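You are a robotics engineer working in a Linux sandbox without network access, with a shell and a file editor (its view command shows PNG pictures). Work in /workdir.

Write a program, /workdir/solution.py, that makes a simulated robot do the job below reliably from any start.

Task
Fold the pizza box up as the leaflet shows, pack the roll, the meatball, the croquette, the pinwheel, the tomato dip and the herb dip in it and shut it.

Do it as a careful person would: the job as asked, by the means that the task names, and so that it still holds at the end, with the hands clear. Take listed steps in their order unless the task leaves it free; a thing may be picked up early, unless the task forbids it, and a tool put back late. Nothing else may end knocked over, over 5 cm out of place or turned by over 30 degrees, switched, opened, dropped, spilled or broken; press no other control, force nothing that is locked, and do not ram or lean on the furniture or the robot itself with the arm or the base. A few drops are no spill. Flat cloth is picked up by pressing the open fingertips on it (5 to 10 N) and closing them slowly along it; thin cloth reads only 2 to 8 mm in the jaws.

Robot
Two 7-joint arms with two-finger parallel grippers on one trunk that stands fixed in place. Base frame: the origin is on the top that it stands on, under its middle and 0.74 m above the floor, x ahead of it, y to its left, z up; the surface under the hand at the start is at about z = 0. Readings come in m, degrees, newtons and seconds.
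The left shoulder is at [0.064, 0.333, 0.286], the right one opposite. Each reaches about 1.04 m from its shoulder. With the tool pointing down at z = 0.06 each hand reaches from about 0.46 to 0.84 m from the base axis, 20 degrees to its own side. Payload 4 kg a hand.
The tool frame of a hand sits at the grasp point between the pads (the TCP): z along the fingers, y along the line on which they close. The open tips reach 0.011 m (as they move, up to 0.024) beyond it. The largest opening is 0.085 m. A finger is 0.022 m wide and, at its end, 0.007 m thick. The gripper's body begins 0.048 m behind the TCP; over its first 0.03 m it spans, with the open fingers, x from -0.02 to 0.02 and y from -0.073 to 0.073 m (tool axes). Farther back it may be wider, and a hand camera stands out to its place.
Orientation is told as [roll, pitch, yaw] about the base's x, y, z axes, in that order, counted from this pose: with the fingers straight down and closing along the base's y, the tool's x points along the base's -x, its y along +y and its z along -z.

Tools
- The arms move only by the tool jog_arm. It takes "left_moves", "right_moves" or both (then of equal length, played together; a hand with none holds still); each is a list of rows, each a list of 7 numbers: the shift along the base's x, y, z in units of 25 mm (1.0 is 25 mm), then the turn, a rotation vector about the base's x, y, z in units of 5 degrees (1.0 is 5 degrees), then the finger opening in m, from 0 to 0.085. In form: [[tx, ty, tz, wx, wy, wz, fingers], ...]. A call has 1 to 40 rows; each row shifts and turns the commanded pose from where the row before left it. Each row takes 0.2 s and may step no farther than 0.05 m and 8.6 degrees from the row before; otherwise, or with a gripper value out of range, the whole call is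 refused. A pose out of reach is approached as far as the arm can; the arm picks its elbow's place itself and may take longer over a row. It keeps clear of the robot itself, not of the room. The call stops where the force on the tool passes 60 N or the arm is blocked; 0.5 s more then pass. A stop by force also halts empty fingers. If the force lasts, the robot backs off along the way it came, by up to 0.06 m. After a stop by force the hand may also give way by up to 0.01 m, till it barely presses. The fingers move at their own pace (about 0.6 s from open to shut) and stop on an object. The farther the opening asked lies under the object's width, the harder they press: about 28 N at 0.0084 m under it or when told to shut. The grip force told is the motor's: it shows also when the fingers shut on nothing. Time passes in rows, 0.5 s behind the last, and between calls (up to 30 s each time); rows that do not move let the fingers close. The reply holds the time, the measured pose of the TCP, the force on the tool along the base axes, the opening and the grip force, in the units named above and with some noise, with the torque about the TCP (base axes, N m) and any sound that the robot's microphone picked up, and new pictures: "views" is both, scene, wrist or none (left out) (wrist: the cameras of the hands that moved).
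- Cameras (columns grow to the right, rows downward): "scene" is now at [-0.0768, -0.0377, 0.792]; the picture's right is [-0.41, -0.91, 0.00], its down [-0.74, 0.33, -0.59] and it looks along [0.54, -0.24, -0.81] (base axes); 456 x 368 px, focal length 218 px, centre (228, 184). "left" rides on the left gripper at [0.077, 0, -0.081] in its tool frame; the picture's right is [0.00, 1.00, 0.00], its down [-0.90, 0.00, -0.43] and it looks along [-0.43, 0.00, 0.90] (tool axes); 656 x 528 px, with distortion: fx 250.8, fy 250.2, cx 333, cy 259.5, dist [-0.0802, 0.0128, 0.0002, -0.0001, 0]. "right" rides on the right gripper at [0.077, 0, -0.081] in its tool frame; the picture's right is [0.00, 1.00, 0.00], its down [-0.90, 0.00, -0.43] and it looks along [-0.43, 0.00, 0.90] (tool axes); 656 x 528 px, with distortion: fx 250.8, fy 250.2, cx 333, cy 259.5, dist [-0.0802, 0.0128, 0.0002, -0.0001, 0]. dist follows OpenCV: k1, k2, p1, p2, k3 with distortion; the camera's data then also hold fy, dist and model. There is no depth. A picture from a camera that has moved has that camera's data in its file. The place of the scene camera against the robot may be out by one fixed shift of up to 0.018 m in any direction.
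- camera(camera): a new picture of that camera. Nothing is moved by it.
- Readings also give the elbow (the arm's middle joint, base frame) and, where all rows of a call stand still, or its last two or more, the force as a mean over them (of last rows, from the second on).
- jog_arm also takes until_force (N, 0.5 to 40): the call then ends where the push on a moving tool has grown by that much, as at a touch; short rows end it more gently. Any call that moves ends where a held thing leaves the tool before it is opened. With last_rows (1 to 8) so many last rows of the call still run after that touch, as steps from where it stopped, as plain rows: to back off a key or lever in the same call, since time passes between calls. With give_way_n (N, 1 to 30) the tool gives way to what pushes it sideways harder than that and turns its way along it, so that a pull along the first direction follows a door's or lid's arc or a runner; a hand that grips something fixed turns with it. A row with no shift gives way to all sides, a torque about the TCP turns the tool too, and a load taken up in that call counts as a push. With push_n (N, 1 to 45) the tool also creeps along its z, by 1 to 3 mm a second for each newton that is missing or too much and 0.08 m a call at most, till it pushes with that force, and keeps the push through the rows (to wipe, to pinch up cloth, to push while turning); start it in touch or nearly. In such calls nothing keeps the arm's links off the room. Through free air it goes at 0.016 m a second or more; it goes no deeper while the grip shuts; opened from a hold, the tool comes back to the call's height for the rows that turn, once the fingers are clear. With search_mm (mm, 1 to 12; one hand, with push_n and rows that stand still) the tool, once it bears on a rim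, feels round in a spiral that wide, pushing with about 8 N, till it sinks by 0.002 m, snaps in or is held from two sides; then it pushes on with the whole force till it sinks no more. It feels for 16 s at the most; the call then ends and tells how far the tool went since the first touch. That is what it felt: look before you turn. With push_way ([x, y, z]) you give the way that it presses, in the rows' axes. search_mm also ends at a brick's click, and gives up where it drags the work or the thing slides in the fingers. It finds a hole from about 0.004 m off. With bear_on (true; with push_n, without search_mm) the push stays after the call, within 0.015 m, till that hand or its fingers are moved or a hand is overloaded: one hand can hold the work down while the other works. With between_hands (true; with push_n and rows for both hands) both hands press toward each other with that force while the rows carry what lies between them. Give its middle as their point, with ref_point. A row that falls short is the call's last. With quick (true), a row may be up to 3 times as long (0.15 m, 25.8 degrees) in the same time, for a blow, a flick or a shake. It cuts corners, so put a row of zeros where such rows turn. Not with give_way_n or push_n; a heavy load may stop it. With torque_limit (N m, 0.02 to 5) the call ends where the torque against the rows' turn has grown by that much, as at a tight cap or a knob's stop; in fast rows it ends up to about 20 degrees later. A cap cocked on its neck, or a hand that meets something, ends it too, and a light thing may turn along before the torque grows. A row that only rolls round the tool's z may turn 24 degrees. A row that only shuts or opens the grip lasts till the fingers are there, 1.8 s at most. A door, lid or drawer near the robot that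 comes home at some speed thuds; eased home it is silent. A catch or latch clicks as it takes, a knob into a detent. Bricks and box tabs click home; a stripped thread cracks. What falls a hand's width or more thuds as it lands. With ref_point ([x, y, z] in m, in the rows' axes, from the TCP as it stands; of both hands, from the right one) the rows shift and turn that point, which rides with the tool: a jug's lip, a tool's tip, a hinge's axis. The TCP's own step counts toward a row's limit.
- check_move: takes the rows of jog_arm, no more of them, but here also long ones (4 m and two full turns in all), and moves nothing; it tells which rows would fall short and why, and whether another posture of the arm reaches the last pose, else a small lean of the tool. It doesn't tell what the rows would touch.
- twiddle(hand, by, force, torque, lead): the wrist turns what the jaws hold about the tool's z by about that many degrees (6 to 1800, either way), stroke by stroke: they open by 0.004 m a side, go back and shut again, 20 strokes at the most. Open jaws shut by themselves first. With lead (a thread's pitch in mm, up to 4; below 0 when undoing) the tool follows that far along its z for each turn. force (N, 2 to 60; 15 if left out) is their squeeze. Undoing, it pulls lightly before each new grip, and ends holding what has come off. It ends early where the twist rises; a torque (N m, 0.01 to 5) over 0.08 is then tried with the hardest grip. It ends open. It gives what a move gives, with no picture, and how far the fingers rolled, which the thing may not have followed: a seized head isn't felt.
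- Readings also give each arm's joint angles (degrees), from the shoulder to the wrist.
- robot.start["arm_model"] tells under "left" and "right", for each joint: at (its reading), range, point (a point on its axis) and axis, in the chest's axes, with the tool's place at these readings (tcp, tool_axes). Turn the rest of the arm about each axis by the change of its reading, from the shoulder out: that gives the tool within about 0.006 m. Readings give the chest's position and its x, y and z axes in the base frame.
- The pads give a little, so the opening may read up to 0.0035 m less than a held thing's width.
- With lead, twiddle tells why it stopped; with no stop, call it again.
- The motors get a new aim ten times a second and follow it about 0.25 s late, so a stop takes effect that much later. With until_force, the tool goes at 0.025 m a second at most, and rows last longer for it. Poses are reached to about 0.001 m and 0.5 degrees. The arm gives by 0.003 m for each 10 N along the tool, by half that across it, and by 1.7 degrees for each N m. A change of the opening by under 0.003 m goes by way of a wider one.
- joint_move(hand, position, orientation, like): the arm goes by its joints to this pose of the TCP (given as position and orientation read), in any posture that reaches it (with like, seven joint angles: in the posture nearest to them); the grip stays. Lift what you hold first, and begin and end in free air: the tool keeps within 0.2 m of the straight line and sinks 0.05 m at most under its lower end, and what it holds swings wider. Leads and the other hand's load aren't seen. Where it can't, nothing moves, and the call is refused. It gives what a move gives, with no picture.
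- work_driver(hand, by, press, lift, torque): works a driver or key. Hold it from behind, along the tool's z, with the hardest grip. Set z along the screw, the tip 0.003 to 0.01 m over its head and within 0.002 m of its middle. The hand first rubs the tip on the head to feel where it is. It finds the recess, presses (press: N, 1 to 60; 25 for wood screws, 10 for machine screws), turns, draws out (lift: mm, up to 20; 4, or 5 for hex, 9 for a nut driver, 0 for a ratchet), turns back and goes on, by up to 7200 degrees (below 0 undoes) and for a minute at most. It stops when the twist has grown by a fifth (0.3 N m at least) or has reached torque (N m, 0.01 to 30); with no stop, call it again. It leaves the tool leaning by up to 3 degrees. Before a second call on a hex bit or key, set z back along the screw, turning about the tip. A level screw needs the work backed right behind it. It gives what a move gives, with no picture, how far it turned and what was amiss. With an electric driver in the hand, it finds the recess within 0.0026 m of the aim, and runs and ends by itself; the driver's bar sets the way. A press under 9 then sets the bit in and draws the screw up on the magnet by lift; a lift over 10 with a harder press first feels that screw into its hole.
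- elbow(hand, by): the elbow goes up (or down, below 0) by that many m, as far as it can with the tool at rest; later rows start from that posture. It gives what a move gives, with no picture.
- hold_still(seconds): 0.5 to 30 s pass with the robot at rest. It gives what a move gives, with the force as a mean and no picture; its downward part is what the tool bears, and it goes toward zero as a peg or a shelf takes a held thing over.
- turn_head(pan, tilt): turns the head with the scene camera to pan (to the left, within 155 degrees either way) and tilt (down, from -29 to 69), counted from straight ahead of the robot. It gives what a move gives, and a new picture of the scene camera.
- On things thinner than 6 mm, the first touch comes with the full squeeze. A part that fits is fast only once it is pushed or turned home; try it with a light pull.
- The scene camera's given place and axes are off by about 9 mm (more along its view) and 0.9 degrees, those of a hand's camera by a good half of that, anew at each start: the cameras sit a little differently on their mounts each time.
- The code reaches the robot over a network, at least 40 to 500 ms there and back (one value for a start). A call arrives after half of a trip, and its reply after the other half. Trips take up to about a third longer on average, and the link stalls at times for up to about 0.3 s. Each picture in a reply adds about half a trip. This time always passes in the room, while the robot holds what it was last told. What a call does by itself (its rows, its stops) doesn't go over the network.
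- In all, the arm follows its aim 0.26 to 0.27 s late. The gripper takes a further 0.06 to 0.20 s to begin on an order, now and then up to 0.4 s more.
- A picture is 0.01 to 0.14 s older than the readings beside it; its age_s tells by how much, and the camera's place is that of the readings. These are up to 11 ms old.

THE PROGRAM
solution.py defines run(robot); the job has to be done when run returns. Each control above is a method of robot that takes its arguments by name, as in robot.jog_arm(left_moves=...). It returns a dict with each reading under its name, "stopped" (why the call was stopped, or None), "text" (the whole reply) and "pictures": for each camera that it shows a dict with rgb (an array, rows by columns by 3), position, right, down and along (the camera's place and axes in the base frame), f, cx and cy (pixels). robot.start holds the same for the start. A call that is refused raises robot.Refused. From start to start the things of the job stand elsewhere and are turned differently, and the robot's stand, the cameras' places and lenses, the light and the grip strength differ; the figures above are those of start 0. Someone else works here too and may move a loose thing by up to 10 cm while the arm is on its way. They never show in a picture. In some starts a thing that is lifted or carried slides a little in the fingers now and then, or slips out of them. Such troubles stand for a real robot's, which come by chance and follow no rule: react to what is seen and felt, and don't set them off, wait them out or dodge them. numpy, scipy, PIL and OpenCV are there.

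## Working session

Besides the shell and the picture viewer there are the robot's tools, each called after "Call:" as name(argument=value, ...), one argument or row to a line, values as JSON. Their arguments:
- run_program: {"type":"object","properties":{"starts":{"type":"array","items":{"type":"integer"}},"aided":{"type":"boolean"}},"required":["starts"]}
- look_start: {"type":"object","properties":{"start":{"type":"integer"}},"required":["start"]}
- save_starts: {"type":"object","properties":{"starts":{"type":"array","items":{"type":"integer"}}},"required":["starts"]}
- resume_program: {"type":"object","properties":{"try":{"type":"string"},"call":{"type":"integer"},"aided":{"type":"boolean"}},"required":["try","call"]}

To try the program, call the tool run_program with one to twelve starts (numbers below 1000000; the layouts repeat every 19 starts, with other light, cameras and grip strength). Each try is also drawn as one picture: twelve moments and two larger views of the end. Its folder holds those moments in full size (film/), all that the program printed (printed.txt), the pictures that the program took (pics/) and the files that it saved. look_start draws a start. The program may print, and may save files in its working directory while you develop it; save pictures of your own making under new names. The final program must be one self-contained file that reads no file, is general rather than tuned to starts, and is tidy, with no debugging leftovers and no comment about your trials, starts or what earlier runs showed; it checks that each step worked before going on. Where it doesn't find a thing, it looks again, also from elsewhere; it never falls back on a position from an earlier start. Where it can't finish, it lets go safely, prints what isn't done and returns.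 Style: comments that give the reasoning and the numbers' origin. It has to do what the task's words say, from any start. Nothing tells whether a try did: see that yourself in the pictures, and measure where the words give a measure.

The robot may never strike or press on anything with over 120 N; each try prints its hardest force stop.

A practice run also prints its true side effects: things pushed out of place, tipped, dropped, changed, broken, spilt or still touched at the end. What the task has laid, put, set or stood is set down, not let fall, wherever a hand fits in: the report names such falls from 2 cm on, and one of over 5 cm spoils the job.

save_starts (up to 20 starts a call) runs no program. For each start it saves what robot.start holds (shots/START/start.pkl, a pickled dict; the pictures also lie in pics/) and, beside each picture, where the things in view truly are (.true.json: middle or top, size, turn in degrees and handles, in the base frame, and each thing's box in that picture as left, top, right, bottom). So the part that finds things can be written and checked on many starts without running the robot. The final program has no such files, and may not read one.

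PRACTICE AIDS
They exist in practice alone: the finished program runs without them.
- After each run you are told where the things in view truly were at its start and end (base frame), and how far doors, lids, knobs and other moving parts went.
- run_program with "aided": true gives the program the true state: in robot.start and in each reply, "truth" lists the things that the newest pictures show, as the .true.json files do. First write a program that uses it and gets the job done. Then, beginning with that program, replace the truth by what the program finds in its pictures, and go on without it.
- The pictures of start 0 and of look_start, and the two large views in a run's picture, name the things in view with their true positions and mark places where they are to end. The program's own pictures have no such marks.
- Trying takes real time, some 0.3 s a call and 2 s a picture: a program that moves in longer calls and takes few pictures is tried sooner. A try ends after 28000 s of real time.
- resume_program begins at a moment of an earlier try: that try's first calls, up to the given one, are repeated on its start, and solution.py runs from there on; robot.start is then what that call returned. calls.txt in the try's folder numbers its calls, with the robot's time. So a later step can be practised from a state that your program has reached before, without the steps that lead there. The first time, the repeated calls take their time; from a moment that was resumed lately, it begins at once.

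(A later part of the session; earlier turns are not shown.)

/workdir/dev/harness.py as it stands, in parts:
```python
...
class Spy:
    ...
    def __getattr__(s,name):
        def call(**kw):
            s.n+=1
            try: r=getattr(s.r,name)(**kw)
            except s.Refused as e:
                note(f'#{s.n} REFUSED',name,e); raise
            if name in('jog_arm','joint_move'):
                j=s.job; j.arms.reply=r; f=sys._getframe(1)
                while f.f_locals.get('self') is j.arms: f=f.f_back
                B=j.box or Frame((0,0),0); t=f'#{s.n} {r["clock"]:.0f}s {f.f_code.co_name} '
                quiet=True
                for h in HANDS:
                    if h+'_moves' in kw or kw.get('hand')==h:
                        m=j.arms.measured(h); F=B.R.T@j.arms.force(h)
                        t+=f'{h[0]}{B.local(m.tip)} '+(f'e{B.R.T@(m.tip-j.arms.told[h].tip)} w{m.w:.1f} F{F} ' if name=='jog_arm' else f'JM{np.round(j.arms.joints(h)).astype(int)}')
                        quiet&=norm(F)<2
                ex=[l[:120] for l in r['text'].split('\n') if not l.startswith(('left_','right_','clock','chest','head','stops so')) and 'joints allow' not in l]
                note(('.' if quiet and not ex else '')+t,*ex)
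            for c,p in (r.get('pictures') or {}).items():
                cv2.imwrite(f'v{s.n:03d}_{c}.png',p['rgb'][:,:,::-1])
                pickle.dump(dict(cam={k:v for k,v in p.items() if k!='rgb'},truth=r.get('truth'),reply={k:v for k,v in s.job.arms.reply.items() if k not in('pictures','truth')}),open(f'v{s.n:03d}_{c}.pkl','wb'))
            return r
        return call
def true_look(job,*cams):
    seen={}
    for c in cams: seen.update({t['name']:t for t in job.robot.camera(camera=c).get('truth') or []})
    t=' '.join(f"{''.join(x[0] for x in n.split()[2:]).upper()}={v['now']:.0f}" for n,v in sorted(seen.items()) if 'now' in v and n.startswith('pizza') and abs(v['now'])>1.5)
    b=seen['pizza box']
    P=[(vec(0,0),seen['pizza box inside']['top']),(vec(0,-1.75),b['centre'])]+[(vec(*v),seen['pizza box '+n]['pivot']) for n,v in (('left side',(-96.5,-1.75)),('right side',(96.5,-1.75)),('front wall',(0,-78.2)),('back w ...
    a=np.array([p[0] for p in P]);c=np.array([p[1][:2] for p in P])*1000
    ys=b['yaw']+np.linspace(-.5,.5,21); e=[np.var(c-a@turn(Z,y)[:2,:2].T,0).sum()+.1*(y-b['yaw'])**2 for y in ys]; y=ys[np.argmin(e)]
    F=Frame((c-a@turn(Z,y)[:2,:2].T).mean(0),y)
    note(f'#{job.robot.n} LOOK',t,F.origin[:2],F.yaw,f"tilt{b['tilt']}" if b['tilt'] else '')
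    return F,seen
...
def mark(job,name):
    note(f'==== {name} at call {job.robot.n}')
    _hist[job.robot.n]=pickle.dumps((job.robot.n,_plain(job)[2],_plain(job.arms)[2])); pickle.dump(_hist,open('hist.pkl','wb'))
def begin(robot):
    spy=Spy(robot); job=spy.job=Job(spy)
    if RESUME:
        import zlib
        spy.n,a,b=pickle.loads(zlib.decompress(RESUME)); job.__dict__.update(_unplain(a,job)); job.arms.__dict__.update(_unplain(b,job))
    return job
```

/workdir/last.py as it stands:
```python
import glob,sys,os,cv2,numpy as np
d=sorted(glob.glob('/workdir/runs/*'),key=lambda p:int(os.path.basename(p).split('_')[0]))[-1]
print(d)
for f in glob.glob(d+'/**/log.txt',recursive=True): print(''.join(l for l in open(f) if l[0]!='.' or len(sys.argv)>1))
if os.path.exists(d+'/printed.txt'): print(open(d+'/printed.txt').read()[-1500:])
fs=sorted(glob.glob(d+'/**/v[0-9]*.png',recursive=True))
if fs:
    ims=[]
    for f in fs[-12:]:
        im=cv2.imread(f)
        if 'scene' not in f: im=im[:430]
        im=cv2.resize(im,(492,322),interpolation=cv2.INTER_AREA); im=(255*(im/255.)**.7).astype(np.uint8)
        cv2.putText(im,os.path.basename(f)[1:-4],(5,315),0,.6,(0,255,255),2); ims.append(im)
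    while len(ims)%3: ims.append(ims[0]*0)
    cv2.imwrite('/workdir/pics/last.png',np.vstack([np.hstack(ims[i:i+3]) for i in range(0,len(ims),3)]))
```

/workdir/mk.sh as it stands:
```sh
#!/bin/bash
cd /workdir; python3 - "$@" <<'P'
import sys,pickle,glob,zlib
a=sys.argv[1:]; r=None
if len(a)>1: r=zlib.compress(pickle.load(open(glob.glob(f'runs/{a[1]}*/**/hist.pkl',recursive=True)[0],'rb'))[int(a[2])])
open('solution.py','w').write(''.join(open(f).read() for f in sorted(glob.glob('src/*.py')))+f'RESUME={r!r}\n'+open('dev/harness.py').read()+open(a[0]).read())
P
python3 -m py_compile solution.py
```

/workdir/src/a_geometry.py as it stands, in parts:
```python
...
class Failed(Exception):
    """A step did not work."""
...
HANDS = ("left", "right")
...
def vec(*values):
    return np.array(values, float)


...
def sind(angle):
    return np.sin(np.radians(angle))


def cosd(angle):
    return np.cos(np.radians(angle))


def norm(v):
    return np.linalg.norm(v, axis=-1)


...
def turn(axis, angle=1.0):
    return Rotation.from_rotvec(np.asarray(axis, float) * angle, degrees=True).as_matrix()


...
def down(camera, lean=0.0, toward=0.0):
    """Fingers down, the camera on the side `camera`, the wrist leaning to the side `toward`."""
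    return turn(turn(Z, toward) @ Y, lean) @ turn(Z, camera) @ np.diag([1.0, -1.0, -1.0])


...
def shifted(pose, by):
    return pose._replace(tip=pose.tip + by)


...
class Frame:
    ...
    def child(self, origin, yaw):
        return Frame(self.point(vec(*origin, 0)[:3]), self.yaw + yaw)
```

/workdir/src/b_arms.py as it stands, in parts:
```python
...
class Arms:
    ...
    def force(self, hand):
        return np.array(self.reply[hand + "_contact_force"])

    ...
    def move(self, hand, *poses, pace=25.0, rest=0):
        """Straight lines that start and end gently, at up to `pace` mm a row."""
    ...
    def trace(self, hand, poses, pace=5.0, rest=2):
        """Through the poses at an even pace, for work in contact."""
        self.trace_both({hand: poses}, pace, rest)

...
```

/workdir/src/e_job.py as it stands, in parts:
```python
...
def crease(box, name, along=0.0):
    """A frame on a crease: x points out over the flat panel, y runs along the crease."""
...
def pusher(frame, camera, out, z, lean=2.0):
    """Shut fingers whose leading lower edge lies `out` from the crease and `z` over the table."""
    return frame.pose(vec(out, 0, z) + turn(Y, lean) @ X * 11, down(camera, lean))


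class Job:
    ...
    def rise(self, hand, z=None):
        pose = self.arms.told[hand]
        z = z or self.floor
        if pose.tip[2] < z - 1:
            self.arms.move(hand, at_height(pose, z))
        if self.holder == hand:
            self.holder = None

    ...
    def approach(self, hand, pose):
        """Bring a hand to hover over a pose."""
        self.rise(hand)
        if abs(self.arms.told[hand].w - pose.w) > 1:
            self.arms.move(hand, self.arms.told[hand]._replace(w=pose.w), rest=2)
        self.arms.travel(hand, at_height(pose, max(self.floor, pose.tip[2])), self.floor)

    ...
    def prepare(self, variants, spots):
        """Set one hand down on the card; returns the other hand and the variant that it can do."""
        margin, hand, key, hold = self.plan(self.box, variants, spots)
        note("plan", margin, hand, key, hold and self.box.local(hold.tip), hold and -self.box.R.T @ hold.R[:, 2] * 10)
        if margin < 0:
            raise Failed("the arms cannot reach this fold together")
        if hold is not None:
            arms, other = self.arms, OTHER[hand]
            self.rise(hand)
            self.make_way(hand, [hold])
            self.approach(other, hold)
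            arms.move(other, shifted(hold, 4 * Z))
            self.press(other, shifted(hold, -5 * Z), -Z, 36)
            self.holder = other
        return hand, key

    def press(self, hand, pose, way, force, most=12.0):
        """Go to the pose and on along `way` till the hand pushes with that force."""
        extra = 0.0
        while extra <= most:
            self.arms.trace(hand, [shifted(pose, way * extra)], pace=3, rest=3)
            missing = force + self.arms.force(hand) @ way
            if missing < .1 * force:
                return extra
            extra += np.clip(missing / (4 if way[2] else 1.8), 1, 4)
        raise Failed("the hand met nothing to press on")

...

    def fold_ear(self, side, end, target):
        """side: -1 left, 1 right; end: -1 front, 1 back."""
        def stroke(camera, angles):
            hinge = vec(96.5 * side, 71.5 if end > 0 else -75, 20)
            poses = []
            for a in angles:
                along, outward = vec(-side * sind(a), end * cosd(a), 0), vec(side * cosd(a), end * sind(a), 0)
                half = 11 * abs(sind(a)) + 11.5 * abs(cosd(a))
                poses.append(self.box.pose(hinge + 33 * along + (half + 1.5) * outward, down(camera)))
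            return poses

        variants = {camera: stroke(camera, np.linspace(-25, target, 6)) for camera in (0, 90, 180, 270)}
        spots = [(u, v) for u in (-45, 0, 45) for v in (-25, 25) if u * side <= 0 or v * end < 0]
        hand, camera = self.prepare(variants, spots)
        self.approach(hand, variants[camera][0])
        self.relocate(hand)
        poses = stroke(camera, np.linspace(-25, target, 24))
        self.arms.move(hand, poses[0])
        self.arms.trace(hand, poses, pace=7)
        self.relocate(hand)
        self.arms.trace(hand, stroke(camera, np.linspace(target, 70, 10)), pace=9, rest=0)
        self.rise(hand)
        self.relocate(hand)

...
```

```bash
cd /workdir && python3 - <<'P'
s=open('src/e_job.py').read()
a=s.index('    def press'); b=s.index('    def fold_ear')
s=s[:a]+'''    def press(self, hand, pose, force):
        """Press down at the pose with that force; the arm gives by 1 mm for each 2.5 to 4.5 N."""
        depth = force / 4.5
        for _ in range(4):
            self.arms.trace(hand, [shifted(pose, -depth * Z)], pace=4, rest=3)
            felt = self.arms.force(hand)[2]
            if felt > .85 * force:
                return
            depth += min((force - felt) / 2.8, 8)
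        raise Failed("the hand met nothing to press on")

    def lift_edge(self, hand, frame, camera, length, angle, bite):
        """Prise a flat panel up by friction on its 3 mm edge."""
        arms = self.arms
        arms.move(hand, pusher(frame, camera, length + 6, -.7))
        arc = [pusher(frame, camera, (length - bite) * cosd(a) - .5 * bite * sind(a), (length - .4 * bite) * sind(a) - .7)
               for a in np.linspace(0, angle, 8)]
        arms.trace(hand, arc[:1] * 3 + arc, pace=5, rest=0)
        arms.trace(hand, [pusher(frame, camera, length + 6, (length - 3) * sind(angle))], pace=8, rest=0)

    def fold_flat(self, name, length, target, spots, places, bite=9):
        def arc(frame, camera, first, last):
            radius = length - 12
            return [pusher(frame, camera, (length - 4) * cosd(a) + 1.5 * sind(a), max(2, length * sind(a) - 10.5)) if a < 90
                    else pusher(frame, camera, radius * cosd(a) + 1.5 * sind(a) - 2, 1.5 + radius * sind(a) - 1.5 * cosd(a))
                    for a in np.linspace(first, last, int(abs(last - first) / 7) + 2)]

        variants = {}
        for along, camera in itertools.product(places, (0, 180)):
            frame = crease(self.box, name, along)
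            variants[along, camera] = [pusher(frame, camera, length + 7, 0)] + arc(frame, camera, 60, target)[::-4][::-1]
        hand, (along, camera) = self.prepare(variants, spots)
        self.approach(hand, variants[along, camera][0])
        self.relocate(hand)
        frame = crease(self.box, name, along)
        self.lift_edge(hand, frame, camera, length, 55, bite)
        self.relocate(hand)
        frame = crease(self.box, name, along)
        self.arms.trace(hand, [pusher(frame, camera, length + 6, 3)] + arc(frame, camera, 18, target), pace=7, rest=1)
        self.relocate(hand)
        self.arms.trace(hand, arc(frame, camera, target, .6 * target - 20), pace=9, rest=0)
        self.rise(hand, length + 30)
        self.relocate(hand)

    def roll_over(self):
        def route(frame, camera):
            def pose(inner, z, w):
                """inner: where the pad of the finger on the box's side is."""
                return frame.pose((inner + w / 2, 0, z), down(camera), w)
            w = 32
            return [[pose(85, 100, w), pose(85, 52, w)],
                    [pose(8.5 + 76 * cosd(a), 1.5 + 74 * sind(a), w) for a in (45, 60, 75, 90)],
                    [pose(8.5 - 36 * sind(a) - 3, 41.6 + 34 * cosd(a), w) for a in (15, 30, 45, 60)],
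                    [pose(-30, 52, w), pose(-30, 43, w)],
                    [pose(-30, 30, w)],
                    [pose(-26, 24, 28), pose(-22, 19, 24), pose(-18, 16, 20)],
                    [pose(-14, 14, 16), pose(-10, 13, 12)],
                    [pose(-6, 13, 5)],
                    [pose(-20, 13, 33)]]

        variants = {camera: [leg[-1] for leg in route(crease(self.box, "front wall"), camera)] for camera in (90, 270)}
        hand, camera = self.prepare(variants, [(u, v) for u in (-45, 0, 45) for v in (10, 30)])
        self.floor = 100
        self.approach(hand, variants[camera][0])
        self.relocate(hand)
        for leg in route(crease(self.box, "front wall"), camera):
            self.arms.trace(hand, leg, pace=5)
            true_look(self, hand)
            mark(self, "leg")
        self.rise(hand)
        self.relocate(hand)

'''+s[b:]
s=s.replace("self.press(other, shifted(hold, -5 * Z), -Z, 36)","self.press(other, hold, 44)")
open('src/e_job.py','w').write(s)
s=open('dev/harness.py').read()
s=s.replace("quiet&=norm(F)<2","quiet&=norm(F)<2 or (f.f_code.co_name=='press' and norm(F)<37)")
open('dev/harness.py','w').write(s)
P
cat > dev/e6.py <<'P'
def run(robot):
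    j=begin(robot); a=j.arms; L,R=HANDS
    spots=[(u,v) for u in (-45,0,45) for v in (-25,25)]
    j.fold_flat('right side',39.5,175,[s for s in spots if s[0]<=0],(-25,25)); mark(j,'rs')
    for s,e in ((1,-1),(-1,-1),(-1,1),(1,1)):
        j.fold_ear(s,e,160); mark(j,'ear')
    j.fold_flat('front wall',84.8,90,[s for s in spots if s[1]>=0],(0,),bite=7); mark(j,'fw')
    j.roll_over(); mark(j,'rolled')
P
./mk.sh dev/e6.py 018 97
```

```text
(no output)
```

Call:
resume_program(
  try="018_start17",
  call=97,
  aided=true,
)

```text
start 17: the program ran to its end; ended at 450 s after 116 calls; force stops 0; side effects: pizza box is still touched; picture: runs/019_start17/film.png
truly, at the start (base frame, m): pizza box middle [0.24, -0.305, 0.002], turned 121.0 degrees; roll middle [0.348, -0.679, 0.019], turned -20.0 degrees; pizza box inside top [0.238, -0.306, 0.003], turned 121.0 degrees; meatball middle [0.367, -0.609, 0.019], turned -20.0 degrees; croquette middle [0.271, -0.658, 0.017], turned -20.0 degrees; pinwheel middle [0.29, -0.588, 0.014], turned -20.0 degrees; tomato dip middle [0.362, -0.007, 0.015], turned 10.0 degrees; herb dip middle [0.12, -0.059, 0.015], turned 151.0 degrees; baking tray middle [0.319, -0.633, 0.006], turned 75.0 degrees; pizza box leaflet middle [-0.071, -0.66, 0.133], turned 105.0 degrees; pizza box left lid wing middle [0.131, -0.495, 0.002], turned to 0.0 degrees (shut 90.0, open 0.0); pin wheel middle [0.3, 0.11, 0.006], turned -79.0 degrees; pizza box left back ear middle [0.217, -0.454, 0.002], turned to 0.0 degrees (shut 90.0, open 0.0); pizza box inner wall middle [0.363, -0.232, 0.002], turned to 0.0 degrees (shut 90.0, open 0.0); pin wheel middle [0.3, 0.2, 0.006], turned -90.0 degrees; pizza box wall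 top middle [0.343, -0.243, 0.002], turned to -0.0 degrees (shut 90.0, open 0.0)
truly, at the end (base frame, m): pizza box middle [0.294, -0.113, 0.001], turned 171.0 degrees; pizza box inside top [0.294, -0.115, 0.003], turned 171.0 degrees; tomato dip middle [0.388, 0.119, 0.015], turned 10.0 degrees; herb dip middle [0.388, 0.21, 0.015], turned 151.0 degrees; pizza box left back ear middle [0.364, -0.202, 0.027], turned to 78.4 degrees (shut 90.0, open 0.0); pizza box left side middle [0.396, -0.129, 0.02], turned to 70.6 degrees (shut 90.0, open 0.0); pizza box back wall middle [0.28, -0.209, 0.001], turned to 0.4 degrees (shut 90.0, open 0.0); pizza box left front ear middle [0.385, -0.048, 0.028], turned to 78.1 degrees (shut 90.0, open 0.0); pizza box front wall middle [0.309, -0.017, 0.002], turned to -0.0 degrees (shut 90.0, open 0.0); pizza box wall top middle [0.312, 0.006, 0.002], turned to 4.6 degrees (shut 90.0, open 0.0); pizza box right back ear middle [0.205, -0.177, 0.026], turned to 83.1 degrees (shut 90.0, open 0.0); pizza box inner wall middle [0.316, 0.028, 0.003], turned to -1.4 degrees (shut 90.0, open 0.0); pizza box right front ear middle [0.204, -0.001, 0.02], turned to -11.9 degrees (shut 90.0, open 0.0); pizza box right side middle [0.195, -0.098, 0.021], turned to 77.8 degrees (shut 90.0, open 0.0); pizza box lid middle [0.266, -0.299, 0.002], turned to -0.3 degrees (shut 90.0, open 0.0); pizza box left lid wing middle [0.372, -0.318, 0.002], turned to 0.1 degrees (shut 90.0, open 0.0)
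truly, parts that move: pizza box left lid wing turns from 90 (shut) to 0 (open) degrees: 0 at the start, 0 to 0.1 on the way, 0.1 at the end; pizza box left back ear turns from 90 (shut) to 0 (open) degrees: 0 at the start, -12.1 to 147.9 on the way, 78.4 at the end; pizza box inner wall turns from 90 (shut) to 0 (open) degrees: 0 at the start, -1.4 to 0.6 on the way, -1.4 at the end; pizza box wall top turns from 90 (shut) to 0 (open) degrees: -0 at the start, -0.1 to 4.6 on the way, 4.6 at the end; pizza box right side turns from 90 (shut) to 0 (open) degrees: -0 at the start, -0.1 to 150.5 on the way, 77.8 at the end; pizza box right back ear turns from 90 (shut) to 0 (open) degrees: 0.7 at the start, -39.4 to 157.2 on the way, 83.1 at the end; pizza box right front ear turns from 90 (shut) to 0 (open) degrees: 1.4 at the start, -39.4 to 1.4 on the way, -11.9 at the end; pizza box back wall turns from 90 (shut) to 0 (open) degrees: 0 at the start, 0 to 0.4 on the way, 0.4 at the end
```

```bash
cd /workdir && python3 last.py
```

```text
/workdir/runs/019_start17
plan 25.2 left (25, 180) [-45.  -25.    5.3] [-1.  -1.8  9.8]
#103 220s press r[-45.9 -25.9   3.9] e[-0.9 -0.9 16.3] w0.0 F[ 4.2  5.9 39.2] 
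#107 LOOK LS=76 [ 288.9 -112.1] 167.8 
#109 235s lift_edge l[129.4  25.8  30.6] e[8.1 0.8 2.2] w0.3 F[12.3 -1.3  5.5] 
#111 LOOK LS=76 RS=21 [ 292.7 -112.1] 168.9 
#112 244s fold_flat l[83.9 25.4 15.3] e[ 5.7  0.4 10.3] w0.3 F[12.9 -6.6 25.1] 
#113 LOOK LS=76 RBE=-39 RFE=-39 RS=150 [ 292.9 -112.1] 168.9 
#116 LOOK LS=76 RBE=-33 RS=82 [ 293.1 -112.1] 169.0 
==== rs at call 116
plan 22.4 left 180 [-45.   25.    5.3] [-2.1  0.   9.8]
#122 262s press r[-44.5  25.3   4.4] e[ 0.5  0.3 16.9] w0.0 F[ 4.8  4.3 38.8] 
#124 LOOK LS=76 RFE=-33 RS=82 [ 292.1 -112.4] 169.0 
#125 266s fold_ear l[125.3 -98.5  35.4] e[-0.2 -0.6 15.4] w0.3 F[ 7.2 -8.  36.7] 
#126 272s fold_ear l[ 66.9 -50.1  23.4] e[-3.2 -0.7  3.4] w0.3 F[-3.1 -3.4  8.4] 
#127 LOOK LS=75 RFE=-37 RS=148 [ 292.7 -113.9] 170.0 
#128 275s fold_ear l[ 66.2 -91.4  28. ] e[-4.7  9.7  8. ] w0.3 F[-2.2  9.  15.8] 
#130 LOOK LS=75 RFE=-12 RS=84 [ 292.9 -113.4] 169.9 
==== ear at call 130
plan 27.6 right 180 [45.  25.   5.3] [ 2.1 -0.   9.8]
#137 292s press l[44.5 26.5  4.1] e[-0.5  1.5 20.2] w0.3 F[  4.5 -11.   39.1] 
#139 LOOK LS=75 RBE=-33 RFE=-12 RS=84 [ 292.9 -114.1] 169.7 
#142 LOOK LFE=147 LS=72 RBE=-33 RFE=-12 RS=84 [ 293.4 -114.9] 169.9 
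#145 LOOK LFE=78 LS=72 RBE=-33 RFE=-12 RS=84 [ 293.4 -115.3] 169.7 
==== ear at call 145
plan 24.2 left 180 [45.  25.   7.6] [ 3.7 -2.1  9.1]
#155 330s press r[43.9 24.7  6.6] e[-1.1 -0.3 15.1] w0.0 F[ 1.1  0.3 44.7] 
#157 LOOK LS=72 RBE=-33 RFE=-12 RS=84 [ 293.4 -114.8] 169.9 
#160 LOOK LBE=148 LFE=78 LS=71 RBE=-33 RFE=-12 RS=84 [ 293.4 -114.8] 169.9 
#163 LOOK LBE=78 LS=71 RBE=-33 RFE=-12 RS=84 [ 293.4 -114.8] 169.9 
==== ear at call 163
plan 31.2 left 0 [-45.   25.    7.6] [-2.1  3.7  9.1]
#171 366s press r[-44.8  25.3   6.6] e[ 0.2  0.3 16.6] w0.0 F[ 4.   7.  46.9] 
#173 LOOK LBE=78 LFE=78 LS=71 RBE=-33 RS=84 [ 292.6 -114.4] 169.9 
#174 377s fold_ear l[126.1  95.9  34.9] e[ 0.6  1.5 14.9] w0.3 F[ 5.7 -7.7 26.8] 
#175 383s fold_ear l[71.  44.9 20. ] e[ 0.9 -1.   0. ] w0.3 F[-0.8  0.4  1.9] 
#176 LOOK LBE=78 LFE=78 LS=71 RBE=157 RFE=-12 RS=78 [ 293.4 -115.6] 171.4 
#179 LOOK LBE=78 LFE=78 LS=71 RBE=83 RS=78 [ 293.8 -115.3] 171.1 
==== ear at call 179
plan 17.6 left (0, 180) None None
#181 LOOK LBE=78 LFE=78 LS=71 RBE=83 [ 293.7 -115.2] 171.1 
#182 395s lift_edge l[   1.1 -179.8    0.1] e[1.1 0.2 1.1] w0.3 F[-0.2 -0.   3.6] 
#185 LOOK LBE=78 LFE=78 LS=71 RBE=83 WT=5 [ 293.7 -115.5] 171.5 
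#187 LOOK LBE=78 LFE=78 LS=71 RBE=83 RFE=-12 WT=5 [ 293.7 -115.3] 171.5 
#190 LOOK LBE=78 LFE=78 LS=71 RBE=83 WT=5 [ 294.1 -115.3] 171.4 
==== fw at call 190
plan 39.9 left 270 None None
#193 LOOK LBE=78 LFE=78 LS=71 RBE=83 WT=5 [ 294.1 -115.1] 171.3 
#195 LOOK LBE=78 LFE=78 LS=71 RBE=83 WT=5 [ 294.1 -115.1] 171.3 
==== leg at call 195
#197 LOOK LBE=78 LFE=78 LS=71 RBE=83 RFE=-12 WT=5 [ 294.1 -115.1] 171.3 
==== leg at call 197
#199 LOOK LBE=78 LFE=78 LS=71 RBE=83 RFE=-12 WT=5 [ 294.1 -115.1] 171.3 
==== leg at call 199
#201 LOOK LBE=78 LFE=78 LS=71 RFE=-12 RS=78 WT=5 [ 294.1 -115.1] 171.4 
==== leg at call 201
#203 LOOK LBE=78 LFE=78 LS=71 RFE=-12 RS=78 WT=5 [ 294.1 -115.1] 171.4 
==== leg at call 203
#205 LOOK LBE=78 LFE=78 LS=71 RFE=-12 RS=78 WT=5 [ 294.1 -115.1] 171.4 
==== leg at call 205
#207 LOOK LBE=78 LFE=78 LS=71 RFE=-12 RS=78 WT=5 [ 294.1 -115.1] 171.4 
==== leg at call 207
#209 LOOK LBE=78 LFE=78 LS=71 RFE=-12 RS=78 WT=5 [ 294.1 -115.1] 171.4 
==== leg at call 209
#211 LOOK LBE=78 LFE=78 LS=71 RFE=-12 RS=78 WT=5 [ 294.1 -114.9] 171.4 
==== leg at call 211
#213 LOOK LBE=78 LFE=78 LS=71 RBE=83 RFE=-12 WT=5 [ 294.1 -114.8] 171.2 
==== rolled at call 213
```

```bash
cd /workdir && cat > dev/e6.py <<'P'
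def run(robot):
    j=begin(robot); a=j.arms; L,R=HANDS
    spots=[(u,v) for u in (-45,0,45) for v in (-25,25)]
    j.fold_flat('right side',39.5,160,[s for s in spots if s[0]<=0],(-25,25)); mark(j,'rs')
    for s,e in ((1,1),(1,-1),(-1,1),(-1,-1)):
        j.fold_ear(s,e,165); mark(j,'ear')
    fr=crease(j.box,'front wall')
    V={c:[pusher(fr,c,92,0),pusher(fr,c,0,70),fr.pose((-14,0,40),down(90),32),fr.pose((-4,0,13),down(90),32)] for c in (0,180)}
    h,c=j.prepare(V,[(0,25)])
    j.approach(h,V[c][0]); j.relocate(h); fr=crease(j.box,'front wall'); mark(j,'ready')
    a.move(h,pusher(fr,c,92,.3))
    for o in (86,84,82,80,78,76,74): a.trace(h,[pusher(fr,c,o,.3)])
    for z in (2,4,7,10,15): a.trace(h,[pusher(fr,c,74,z)])
    true_look(j,h)
P
./mk.sh dev/e6.py 018 97
```

```text
(no output)
```

Call:
resume_program(
  try="018_start17",
  call=97,
  aided=true,
)

```text
start 17: the program ran to its end; ended at 388 s after 91 calls; force stops 0; side effects: pizza box is still touched; pizza box inner is still touched; picture: runs/020_start17/film.png
truly, at the start (base frame, m): pizza box middle [0.24, -0.305, 0.002], turned 121.0 degrees; roll middle [0.348, -0.679, 0.019], turned -20.0 degrees; pizza box inside top [0.238, -0.306, 0.003], turned 121.0 degrees; meatball middle [0.367, -0.609, 0.019], turned -20.0 degrees; croquette middle [0.271, -0.658, 0.017], turned -20.0 degrees; pinwheel middle [0.29, -0.588, 0.014], turned -20.0 degrees; tomato dip middle [0.362, -0.007, 0.015], turned 10.0 degrees; herb dip middle [0.12, -0.059, 0.015], turned 151.0 degrees; baking tray middle [0.319, -0.633, 0.006], turned 75.0 degrees; pizza box leaflet middle [-0.071, -0.66, 0.133], turned 105.0 degrees; pizza box left lid wing middle [0.131, -0.495, 0.002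], turned to 0.0 degrees (shut 90.0, open 0.0); pin wheel middle [0.3, 0.11, 0.006], turned -79.0 degrees; pizza box left back ear middle [0.217, -0.454, 0.002], turned to 0.0 degrees (shut 90.0, open 0.0); pizza box inner wall middle [0.363, -0.232, 0.002], turned to 0.0 degrees (shut 90.0, open 0.0); pin wheel middle [0.3, 0.2, 0.006], turned -90.0 degrees; pizza box wall top middle [0.343, -0.243, 0.002], turned to -0.0 degrees (shut 90.0, open 0.0)
truly, at the end (base frame, m): pizza box middle [0.293, -0.111, 0.001], turned 169.0 degrees; pizza box inside top [0.292, -0.113, 0.003], turned 169.0 degrees; tomato dip middle [0.388, 0.119, 0.015], turned 10.0 degrees; herb dip middle [0.388, 0.21, 0.015], turned 151.0 degrees; pizza box inner wall middle [0.319, 0.028, 0.011], turned to 5.9 degrees (shut 90.0, open 0.0); pizza box wall top middle [0.315, 0.007, 0.005], turned to 6.4 degrees (shut 90.0, open 0.0); pin wheel middle [0.3, 0.11, 0.006], turned -79.0 degrees; pizza box back wall middle [0.275, -0.207, 0.001], turned to 0.3 degrees (shut 90.0, open 0.0); pizza box front wall middle [0.311, -0.016, 0.003], turned to 3.6 degrees (shut 90.0, open 0.0); pizza box left back ear middle [0.36, -0.203, 0.028], turned to 79.8 degrees (shut 90.0, open 0.0); pizza box left side middle [0.395, -0.131, 0.02], turned to 69.1 degrees (shut 90.0, open 0.0); pizza box right back ear middle [0.198, -0.172, 0.028], turned to 80.8 degrees (shut 90.0, open 0.0); pizza box right side middle [0.191, -0.092, 0.02], turned to 69.3 degrees (shut 90.0, open 0.0); pizza box left front ear middle [0.386, -0.05, 0.029], turned to 79.3 degrees (shut 90.0, open 0.0); pizza box right front ear middle [0.228, -0.021, 0.029], turned to 80.2 degrees (shut 90.0, open 0.0); pin wheel middle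 [0.21, 0.11, 0.006], turned -57.0 degrees
truly, parts that move: pizza box left lid wing turns from 90 (shut) to 0 (open) degrees: 0 at the start, 0 to 0 on the way, 0 at the end; pizza box left back ear turns from 90 (shut) to 0 (open) degrees: 0 at the start, -1.2 to 150 on the way, 79.8 at the end; pizza box inner wall turns from 90 (shut) to 0 (open) degrees: 0 at the start, 0 to 5.9 on the way, 5.9 at the end; pizza box wall top turns from 90 (shut) to 0 (open) degrees: -0 at the start, -0 to 6.4 on the way, 6.4 at the end; pizza box right side turns from 90 (shut) to 0 (open) degrees: 0.1 at the start, 0.1 to 144.4 on the way, 69.3 at the end; pizza box left side turns from 90 (shut) to 0 (open) degrees: 75.5 at the start, 68.7 to 75.5 on the way, 69.1 at the end; pizza box back wall turns from 90 (shut) to 0 (open) degrees: 0.2 at the start, 0 to 0.3 on the way, 0.3 at the end; pizza box right back ear turns from 90 (shut) to 0 (open) degrees: 0.7 at the start, -20.9 to 151.8 on the way, 80.8 at the end
```

```bash
cd /workdir && python3 last.py x | tail -22
```

```text
.#170 364s prepare r[ 0.5 24.9 12.4] e[ 0.5 -0.1  0.8] w0.1 F[-0.   1.2  0.2] 
.#171 366s press r[-0.1 24.9  6.8] e[-0.1 -0.1  8.9] w0.1 F[ 1.2  3.7 24.8] 
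#172 367s press r[-0.1 24.9  6.6] e[-0.1 -0.1 15.6] w0.1 F[ 1.9  5.7 44.8] 
.#173 369s approach l[   0.6 -181.3   75.3] JM[ 43  26  -1 118  -2  35  60]
#174 LOOK LBE=80 LS=69 RBE=81 RS=69 [ 292.4 -112.4] 169.2 
==== ready at call 174
.#175 372s run l[  -1.1 -181.9    0.6] e[-1.1 -0.7  0.7] w0.2 F[0.  0.3 0.1] 
.#176 373s run l[  -0.7 -176.1    0.1] e[-0.7 -1.   0.2] w0.2 F[-0.1  0.6  0.3] 
#177 375s run l[  -0.3 -174.1    0.5] e[-0.3 -0.9  0.5] w0.2 F[-1.1 -1.6 -0.8] 
#178 376s run l[  -0.3 -174.1    0.9] e[-0.3 -2.9  0.9] w0.2 F[-0.4 -5.9  0.1] 
#179 377s run l[  -0.3 -174.     0.5] e[-0.3 -4.8  0.5] w0.2 F[-0.9 -7.7  0.4] 
#180 378s run l[  -0.2 -174.     0.4] e[-0.2 -6.8  0.4] w0.2 F[ -1.7 -11.4   1. ] 
#181 380s run l[  -0.1 -173.8    0.4] e[-0.1 -8.6  0.4] w0.2 F[ -0.9 -14.4   3. ] 
#182 381s run l[  -0.1 -173.9    0.3] e[ -0.1 -10.7   0.3] w0.2 F[ -1.3 -17.3   3.5] 
#183 382s run l[   0.1 -173.8    0.3] e[  0.1 -10.6  -1.4] w0.2 F[ -2.2 -19.5   1.6] 
#184 384s run l[   0.2 -173.4    1.9] e[  0.2 -10.2  -1.8] w0.2 F[ -0.6 -19.6   0.9] 
#185 385s run l[   0.2 -173.     4.3] e[ 0.2 -9.9 -2.4] w0.2 F[ -0.7 -17.6  -0.3] 
#186 386s run l[   0.2 -172.6    7.4] e[ 0.2 -9.4 -2.3] w0.2 F[ -1.3 -16.7   0.4] 
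#187 388s run l[   0.4 -171.5   14.4] e[ 0.4 -8.3 -0.3] w0.2 F[ -0.2 -14.7   1.3] 
#188 LOOK FW=4 IW=6 LBE=80 LS=69 RBE=81 RS=69 WT=6 [ 292.6 -113.1] 169.5 
```

```bash
cd /workdir
python3 - <<'P'
s=open('src/e_job.py').read()
a=s.index('    def roll_over')
s=s[:a]+'''    def raise_front(self):
        def hook(frame, camera, out, z, lean, w=50):
            return frame.pose(vec(out, 0, z) - turn(Y, lean) @ X * w / 2, down(camera, lean), w)

        def route(frame, camera):
            return ([hook(frame, camera, 88, 5, 30), hook(frame, camera, 66, 5, 30)]
                    + [hook(frame, camera, 66 * cosd(a) + 1.5 * sind(a), 1.5 + 62 * sind(a), min(30, (90 - a) * .5))
                       for a in range(10, 91, 10)])

        frame = crease(self.box, "front wall")
        variants = {(c, d): [pusher(frame, c, 92, 0), pusher(frame, c, 60, 30)] + route(frame, d)[::2]
                    for c in (0, 180) for d in (90, 270)}
        hand, (c, d) = self.prepare(variants, [(u, v) for u in (-45, 0, 45) for v in (10, 30)])
        self.approach(hand, variants[c, d][0])
        self.relocate(hand)
        frame = crease(self.box, "front wall")
        self.lift_edge(hand, frame.child((42, 0), 0), c, 42.8, 55, 8)
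        self.relocate(hand)
        self.approach(hand, route(frame, d)[0])
        self.relocate(hand)
        mark(self, "prised")
        poses = route(crease(self.box, "front wall"), d)
        self.arms.move(hand, poses[0])
        for k in range(1, 11, 2):
            self.arms.trace(hand, poses[k:k + 2], pace=7)
            true_look(self, hand)
        self.arms.trace(hand, poses[:3:-1], pace=9)
        self.rise(hand, 100)
        self.relocate(hand)

'''+s[a:]
open('src/e_job.py','w').write(s)
P
cat > dev/e6.py <<'P'
def run(robot):
    j=begin(robot); a=j.arms; L,R=HANDS
    j.raise_front(); mark(j,'fw')
    j.roll_over(); mark(j,'rolled')
P
./mk.sh dev/e6.py 020 174
```

```text
(no output)
```

Call:
resume_program(
  try="020_start17",
  call=174,
  aided=true,
)

```text
start 17: the program ran to its end; ended at 444 s after 50 calls; force stops 0; side effects: pizza box is still touched; picture: runs/021_start17/film.png
truly, at the start (base frame, m): pizza box middle [0.24, -0.305, 0.002], turned 121.0 degrees; roll middle [0.348, -0.679, 0.019], turned -20.0 degrees; pizza box inside top [0.238, -0.306, 0.003], turned 121.0 degrees; meatball middle [0.367, -0.609, 0.019], turned -20.0 degrees; croquette middle [0.271, -0.658, 0.017], turned -20.0 degrees; pinwheel middle [0.29, -0.588, 0.014], turned -20.0 degrees; tomato dip middle [0.362, -0.007, 0.015], turned 10.0 degrees; herb dip middle [0.12, -0.059, 0.015], turned 151.0 degrees; baking tray middle [0.319, -0.633, 0.006], turned 75.0 degrees; pizza box leaflet middle [-0.071, -0.66, 0.133], turned 105.0 degrees; pizza box left lid wing middle [0.131, -0.495, 0.002], turned to 0.0 degrees (shut 90.0, open 0.0); pin wheel middle [0.3, 0.11, 0.006], turned -79.0 degrees; pizza box left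 back ear middle [0.217, -0.454, 0.002], turned to 0.0 degrees (shut 90.0, open 0.0); pizza box inner wall middle [0.363, -0.232, 0.002], turned to 0.0 degrees (shut 90.0, open 0.0); pin wheel middle [0.3, 0.2, 0.006], turned -90.0 degrees; pizza box wall top middle [0.343, -0.243, 0.002], turned to -0.0 degrees (shut 90.0, open 0.0)
truly, at the end (base frame, m): pizza box middle [0.293, -0.11, 0.002], turned 169.0 degrees; pizza box inside top [0.293, -0.112, 0.003], turned 169.0 degrees; tomato dip middle [0.388, 0.119, 0.015], turned 10.0 degrees; herb dip middle [0.388, 0.21, 0.015], turned 151.0 degrees; pizza box inner wall middle [0.312, -0.01, 0.06], turned to 29.8 degrees (shut 90.0, open 0.0); pizza box back wall middle [0.275, -0.205, 0.002], turned to 0.1 degrees (shut 90.0, open 0.0); pizza box left back ear middle [0.361, -0.201, 0.028], turned to 79.8 degrees (shut 90.0, open 0.0); pizza box wall top middle [0.312, -0.011, 0.038], turned to 6.1 degrees (shut 90.0, open 0.0); pizza box left side middle [0.396, -0.129, 0.02], turned to 68.0 degrees (shut 90.0, open 0.0); pizza box right back ear middle [0.197, -0.17, 0.029], turned to 80.7 degrees (shut 90.0, open 0.0); pizza box front wall middle [0.31, -0.024, 0.018], turned to 55.3 degrees (shut 90.0, open 0.0); pizza box right side middle [0.191, -0.091, 0.02], turned to 67.3 degrees (shut 90.0, open 0.0); pizza box right front ear middle [0.228, -0.019, 0.029], turned to 80.3 degrees (shut 90.0, open 0.0); pizza box left front ear middle [0.388, -0.049, 0.029], turned to 79.3 degrees (shut 90.0, open 0.0); pizza box lid middle [0.258, -0.295, 0.002], turned to -0.1 degrees (shut 90.0, open 0.0); pin wheel middle [0.3, 0.11, 0.006], turned -79.0 degrees
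truly, parts that move: pizza box left lid wing turns from 90 (shut) to 0 (open) degrees: 0 at the start, 0 to 0 on the way, 0 at the end; pizza box left back ear turns from 90 (shut) to 0 (open) degrees: 0 at the start, -1.2 to 150 on the way, 79.8 at the end; pizza box inner wall turns from 90 (shut) to 0 (open) degrees: 0 at the start, 0 to 58.6 on the way, 29.8 at the end; pizza box wall top turns from 90 (shut) to 0 (open) degrees: -0 at the start, -0 to 16.7 on the way, 6.1 at the end; pizza box right side turns from 90 (shut) to 0 (open) degrees: 0.1 at the start, 0.1 to 144.4 on the way, 67.3 at the end; pizza box left side turns from 90 (shut) to 0 (open) degrees: 75.5 at the start, 67.6 to 75.5 on the way, 68 at the end; pizza box back wall turns from 90 (shut) to 0 (open) degrees: 0.2 at the start, 0 to 0.3 on the way, 0.1 at the end; pizza box right back ear turns from 90 (shut) to 0 (open) degrees: 0.7 at the start, -20.9 to 151.8 on the way, 80.7 at the end
```

```bash
cd /workdir && python3 last.py | grep -v '==== leg'
```

```text
/workdir/runs/021_start17
plan 18.4 left (180, 270) None None
#176 LOOK LBE=80 LS=69 RBE=81 RS=69 [ 292.4 -112.3] 169.1 
#178 378s lift_edge l[   0.1 -153.3   35.5] e[ 0.1 -5.4  4.1] w0.3 F[  0.7 -10.6  10.9] 
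#180 LOOK IW=19 LBE=80 LS=69 RBE=81 RS=69 WT=4 [ 292.6 -112.6] 169.3 
#184 LOOK IW=19 LBE=80 LS=69 RBE=81 WT=4 [ 292.8 -112.4] 169.3 
==== prised at call 184
#187 LOOK FW=7 IW=25 LBE=80 LFE=79 LS=69 RFE=80 WT=7 [ 292.8 -112.4] 169.3 
#189 LOOK FW=14 IW=31 LBE=80 LFE=79 LS=69 RFE=80 WT=11 [ 292.8 -112.3] 169.5 
#190 396s raise_front l[   1.9 -100.4   56.8] e[ 1.9 -2.1 -0.7] w50.9 F[ 0.7 -3.6 -0.4] 
#191 LOOK FW=29 IW=35 LBE=80 LFE=79 LS=69 RBE=81 RFE=80 WT=13 [ 292.8 -112.3] 169.5 
#192 398s raise_front l[  0.9 -79.1  65. ] e[ 0.9 -1.5  0.9] w51.1 F[ 1.9 -3.2  3.6] 
#193 LOOK FW=50 IW=36 LBE=80 LFE=79 LS=69 RBE=81 RFE=80 WT=13 [ 292.8 -112.3] 169.5 
#194 400s raise_front l[ -0.5 -56.1  64.9] e[-0.5 -1.4  1.4] w50.7 F[ 0.8 -1.9  3.9] 
#195 LOOK FW=71 IW=36 LBE=80 LFE=81 LS=69 RBE=81 RFE=81 WT=14 [ 292.8 -112.3] 169.5 
#198 LOOK FW=35 IW=21 LBE=80 LFE=79 LS=69 RBE=81 RS=69 WT=6 [ 292.7 -112.1] 169.5 
==== fw at call 198
plan 23.2 left 270 None None
#203 LOOK FW=35 IW=21 LBE=80 LS=69 RBE=81 RS=69 WT=6 [ 292.7 -111.9] 169.4 
#205 LOOK FW=35 IW=21 LBE=80 LS=69 RBE=81 RS=69 WT=6 [ 292.7 -111.9] 169.4 
#207 LOOK FW=72 IW=30 LBE=80 LFE=82 LS=69 RBE=81 RFE=82 WT=10 [ 293. -112.] 169.2 
#208 426s roll_over l[ -0.6 -69.   60.4] e[-0.6 -0.5  1.8] w32.7 F[ 0.7 -1.4  5.7] 
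#209 LOOK FW=95 IW=42 LBE=80 LFE=104 LS=70 RBE=81 RFE=104 WT=16 [ 293.  -111.7] 169.1 
#210 429s roll_over l[ -0.4 -62.2  46.1] e[-0.4  2.   3.1] w31.1 F[ 0.4 -0.1  7.5] 
#211 LOOK FW=95 IW=52 LBE=80 LFE=106 LS=71 RBE=81 RFE=106 WT=16 [ 293.  -111.7] 169.1 
#212 432s roll_over l[ -1.  -64.5  33.4] e[-1.  -0.3  3.4] w35.2 F[-1.4 -2.6  7.6] 
#213 LOOK FW=97 IW=44 LBE=80 LFE=113 LS=70 RBE=81 RFE=114 WT=13 [ 293.  -111.7] 169.1 
#214 434s roll_over l[ -1.3 -67.2  27.2] e[-1.3  3.  11.2] w31.9 F[ 0.8  0.6 18.2] 
#215 LOOK FW=97 IW=47 LBE=80 LFE=113 LS=68 RBE=81 RFE=114 WT=17 [ 293.  -111.7] 169.1 
#216 436s roll_over l[ -1.4 -67.5  27. ] e[-1.4  6.7 14. ] w31.9 F[ 3.6  4.4 22.5] 
#217 LOOK FW=97 IW=49 LBE=80 LFE=113 LS=68 RBE=81 RFE=112 WT=17 [ 293.  -111.7] 169.1 
#218 437s roll_over l[ -1.5 -67.4  28.8] e[-1.5  7.3 15.8] w31.9 F[ 0.8 -2.3  5.1]  stopped in row 1 (left hand): the held thing left the tool; the commanded pose is now the measured one
#219 438s roll_over l[ -1.7 -67.6  27.7] e[-1.7  7.1 14.7] w32.2 F[ 1.7  1.7 29.1] 
#220 LOOK FW=96 IW=48 LBE=80 LFE=109 LS=68 RBE=81 RFE=109 WT=15 [ 293.  -111.7] 169.1 
#221 440s roll_over l[ -1.6 -67.7  19.2] e[-1.6  7.   6.2] w38.1 F[-0.7  4.4 13.3] 
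#222 LOOK FW=96 IW=59 LBE=80 LFE=114 LS=68 RBE=81 RFE=115 WT=16 [ 293.  -111.7] 169.1 
#224 LOOK FW=55 IW=30 LBE=80 LS=68 RBE=81 RFE=80 RS=67 WT=6 [ 293.1 -111.8] 169.1 
==== rolled at call 224
```

View /workdir/pics/last.png

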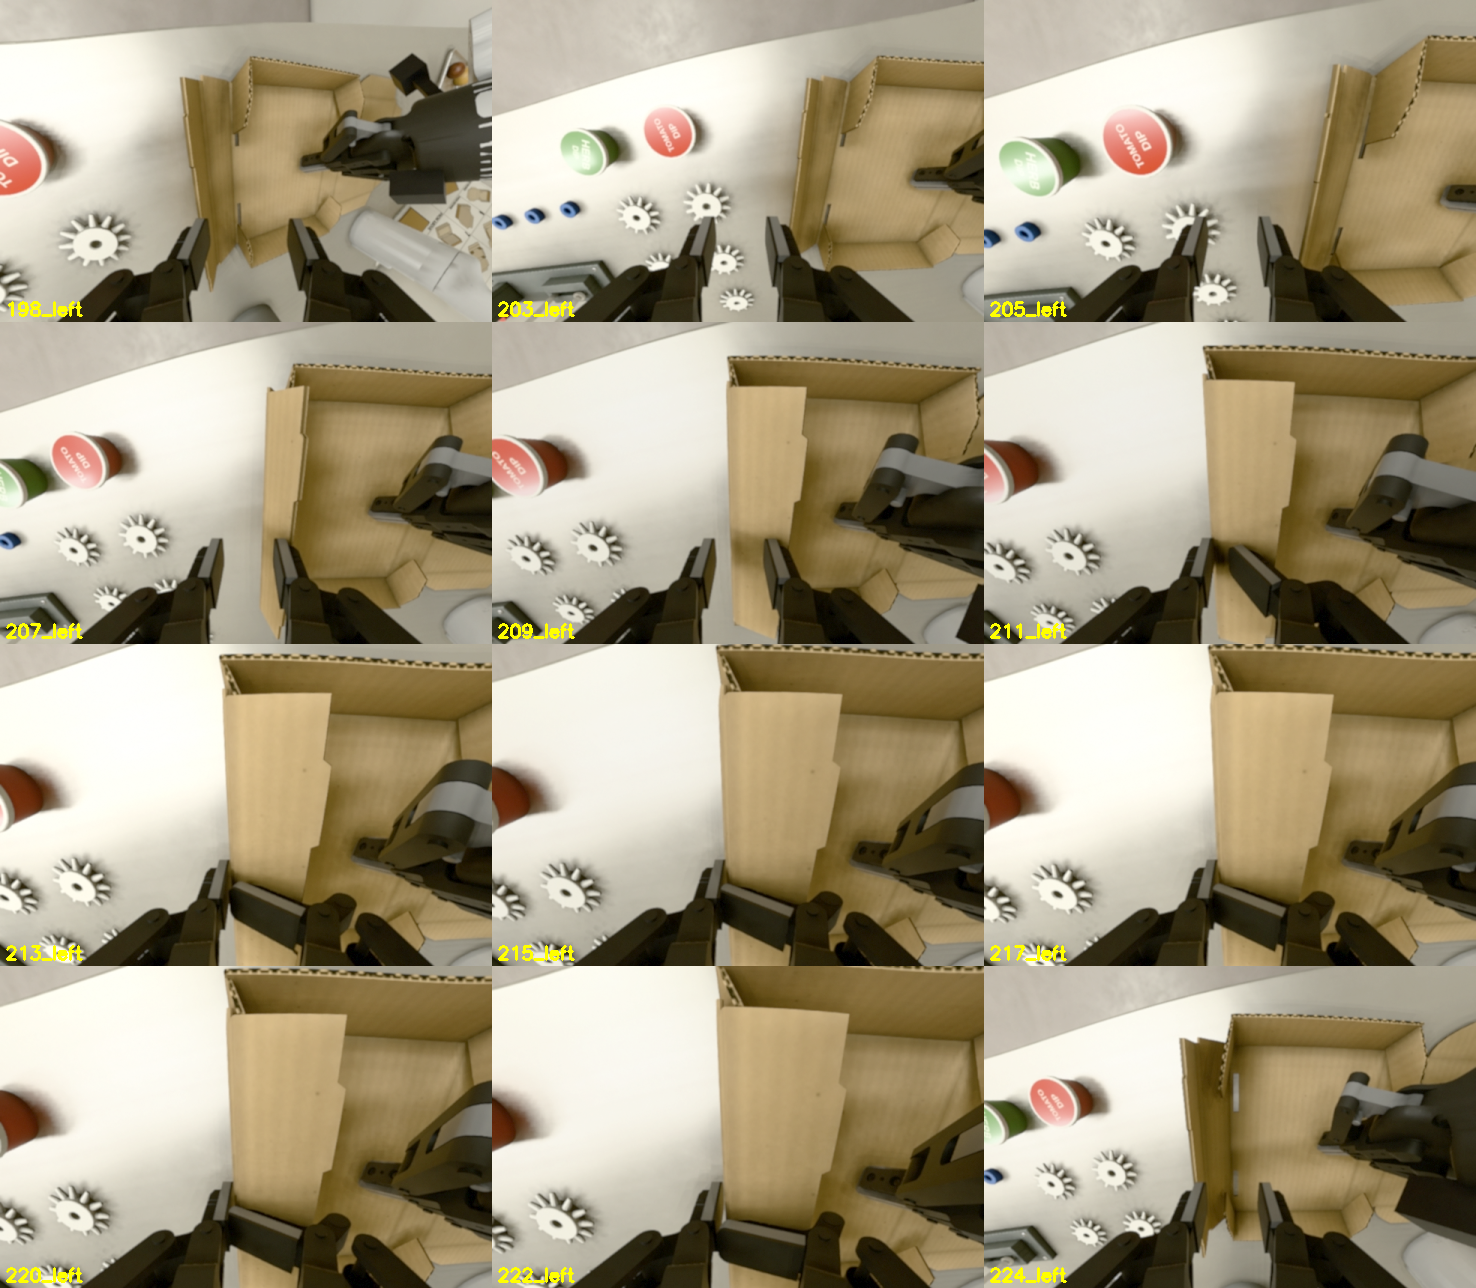

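```bash
cd /workdir
python3 - <<'P'
s=open('src/e_job.py').read()
a=s.index('    def roll_over'); b=s.index('    def fold_ear')
s=s[:a]+'''    def legs(self, hand, legs):
        for leg in legs:
            self.arms.trace(hand, leg, pace=6)
            true_look(self, hand)
            mark(self, "leg")

'''+s[b:]
open('src/e_job.py','w').write(s)
s=open('dev/harness.py').read()
s=s.replace("and abs(v['now'])>1.5)","and abs(v['now']-_last.get(n,0))>1.5 and not _last.update({n:v['now']}))").replace("def true_look","_last={}\ndef true_look")
open('dev/harness.py','w').write(s)
s=open('last.py').read()
s=s.replace("if l[0]!='.' or len(sys.argv)>1","if (l[0]!='.' and not l.startswith('==== leg')) or 'x' in sys.argv").replace("fs[-12:]","([f for f in fs if any(f'v{int(n):03d}' in f for n in sys.argv[1:] if n.isdigit())] or fs[-6:])")
open('last.py','w').write(s)
P
cat > dev/e6.py <<'P'
def run(robot):
    j=begin(robot); a=j.arms; L,R=HANDS
    fr=crease(j.box,'front wall')
    def S(o,z): return fr.pose((o+7,0,z),down(270),0)
    def G(o,z,lean,w): return fr.pose(vec(o,0,z)-turn(Y,lean)@X*w/2,down(270,lean),w)
    a.move(L,S(75,100),S(75,45))
    j.legs(L,[[S(40,62),S(0,68),S(-25,66)],[S(-32,56),S(-35,46)],[S(-35,36)],[S(-33,28)],[S(-28,22)],[S(-35,40),S(-30,66),S(-10,95)]])
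P
./mk.sh dev/e6.py 021 198
```

```text
(no output)
```

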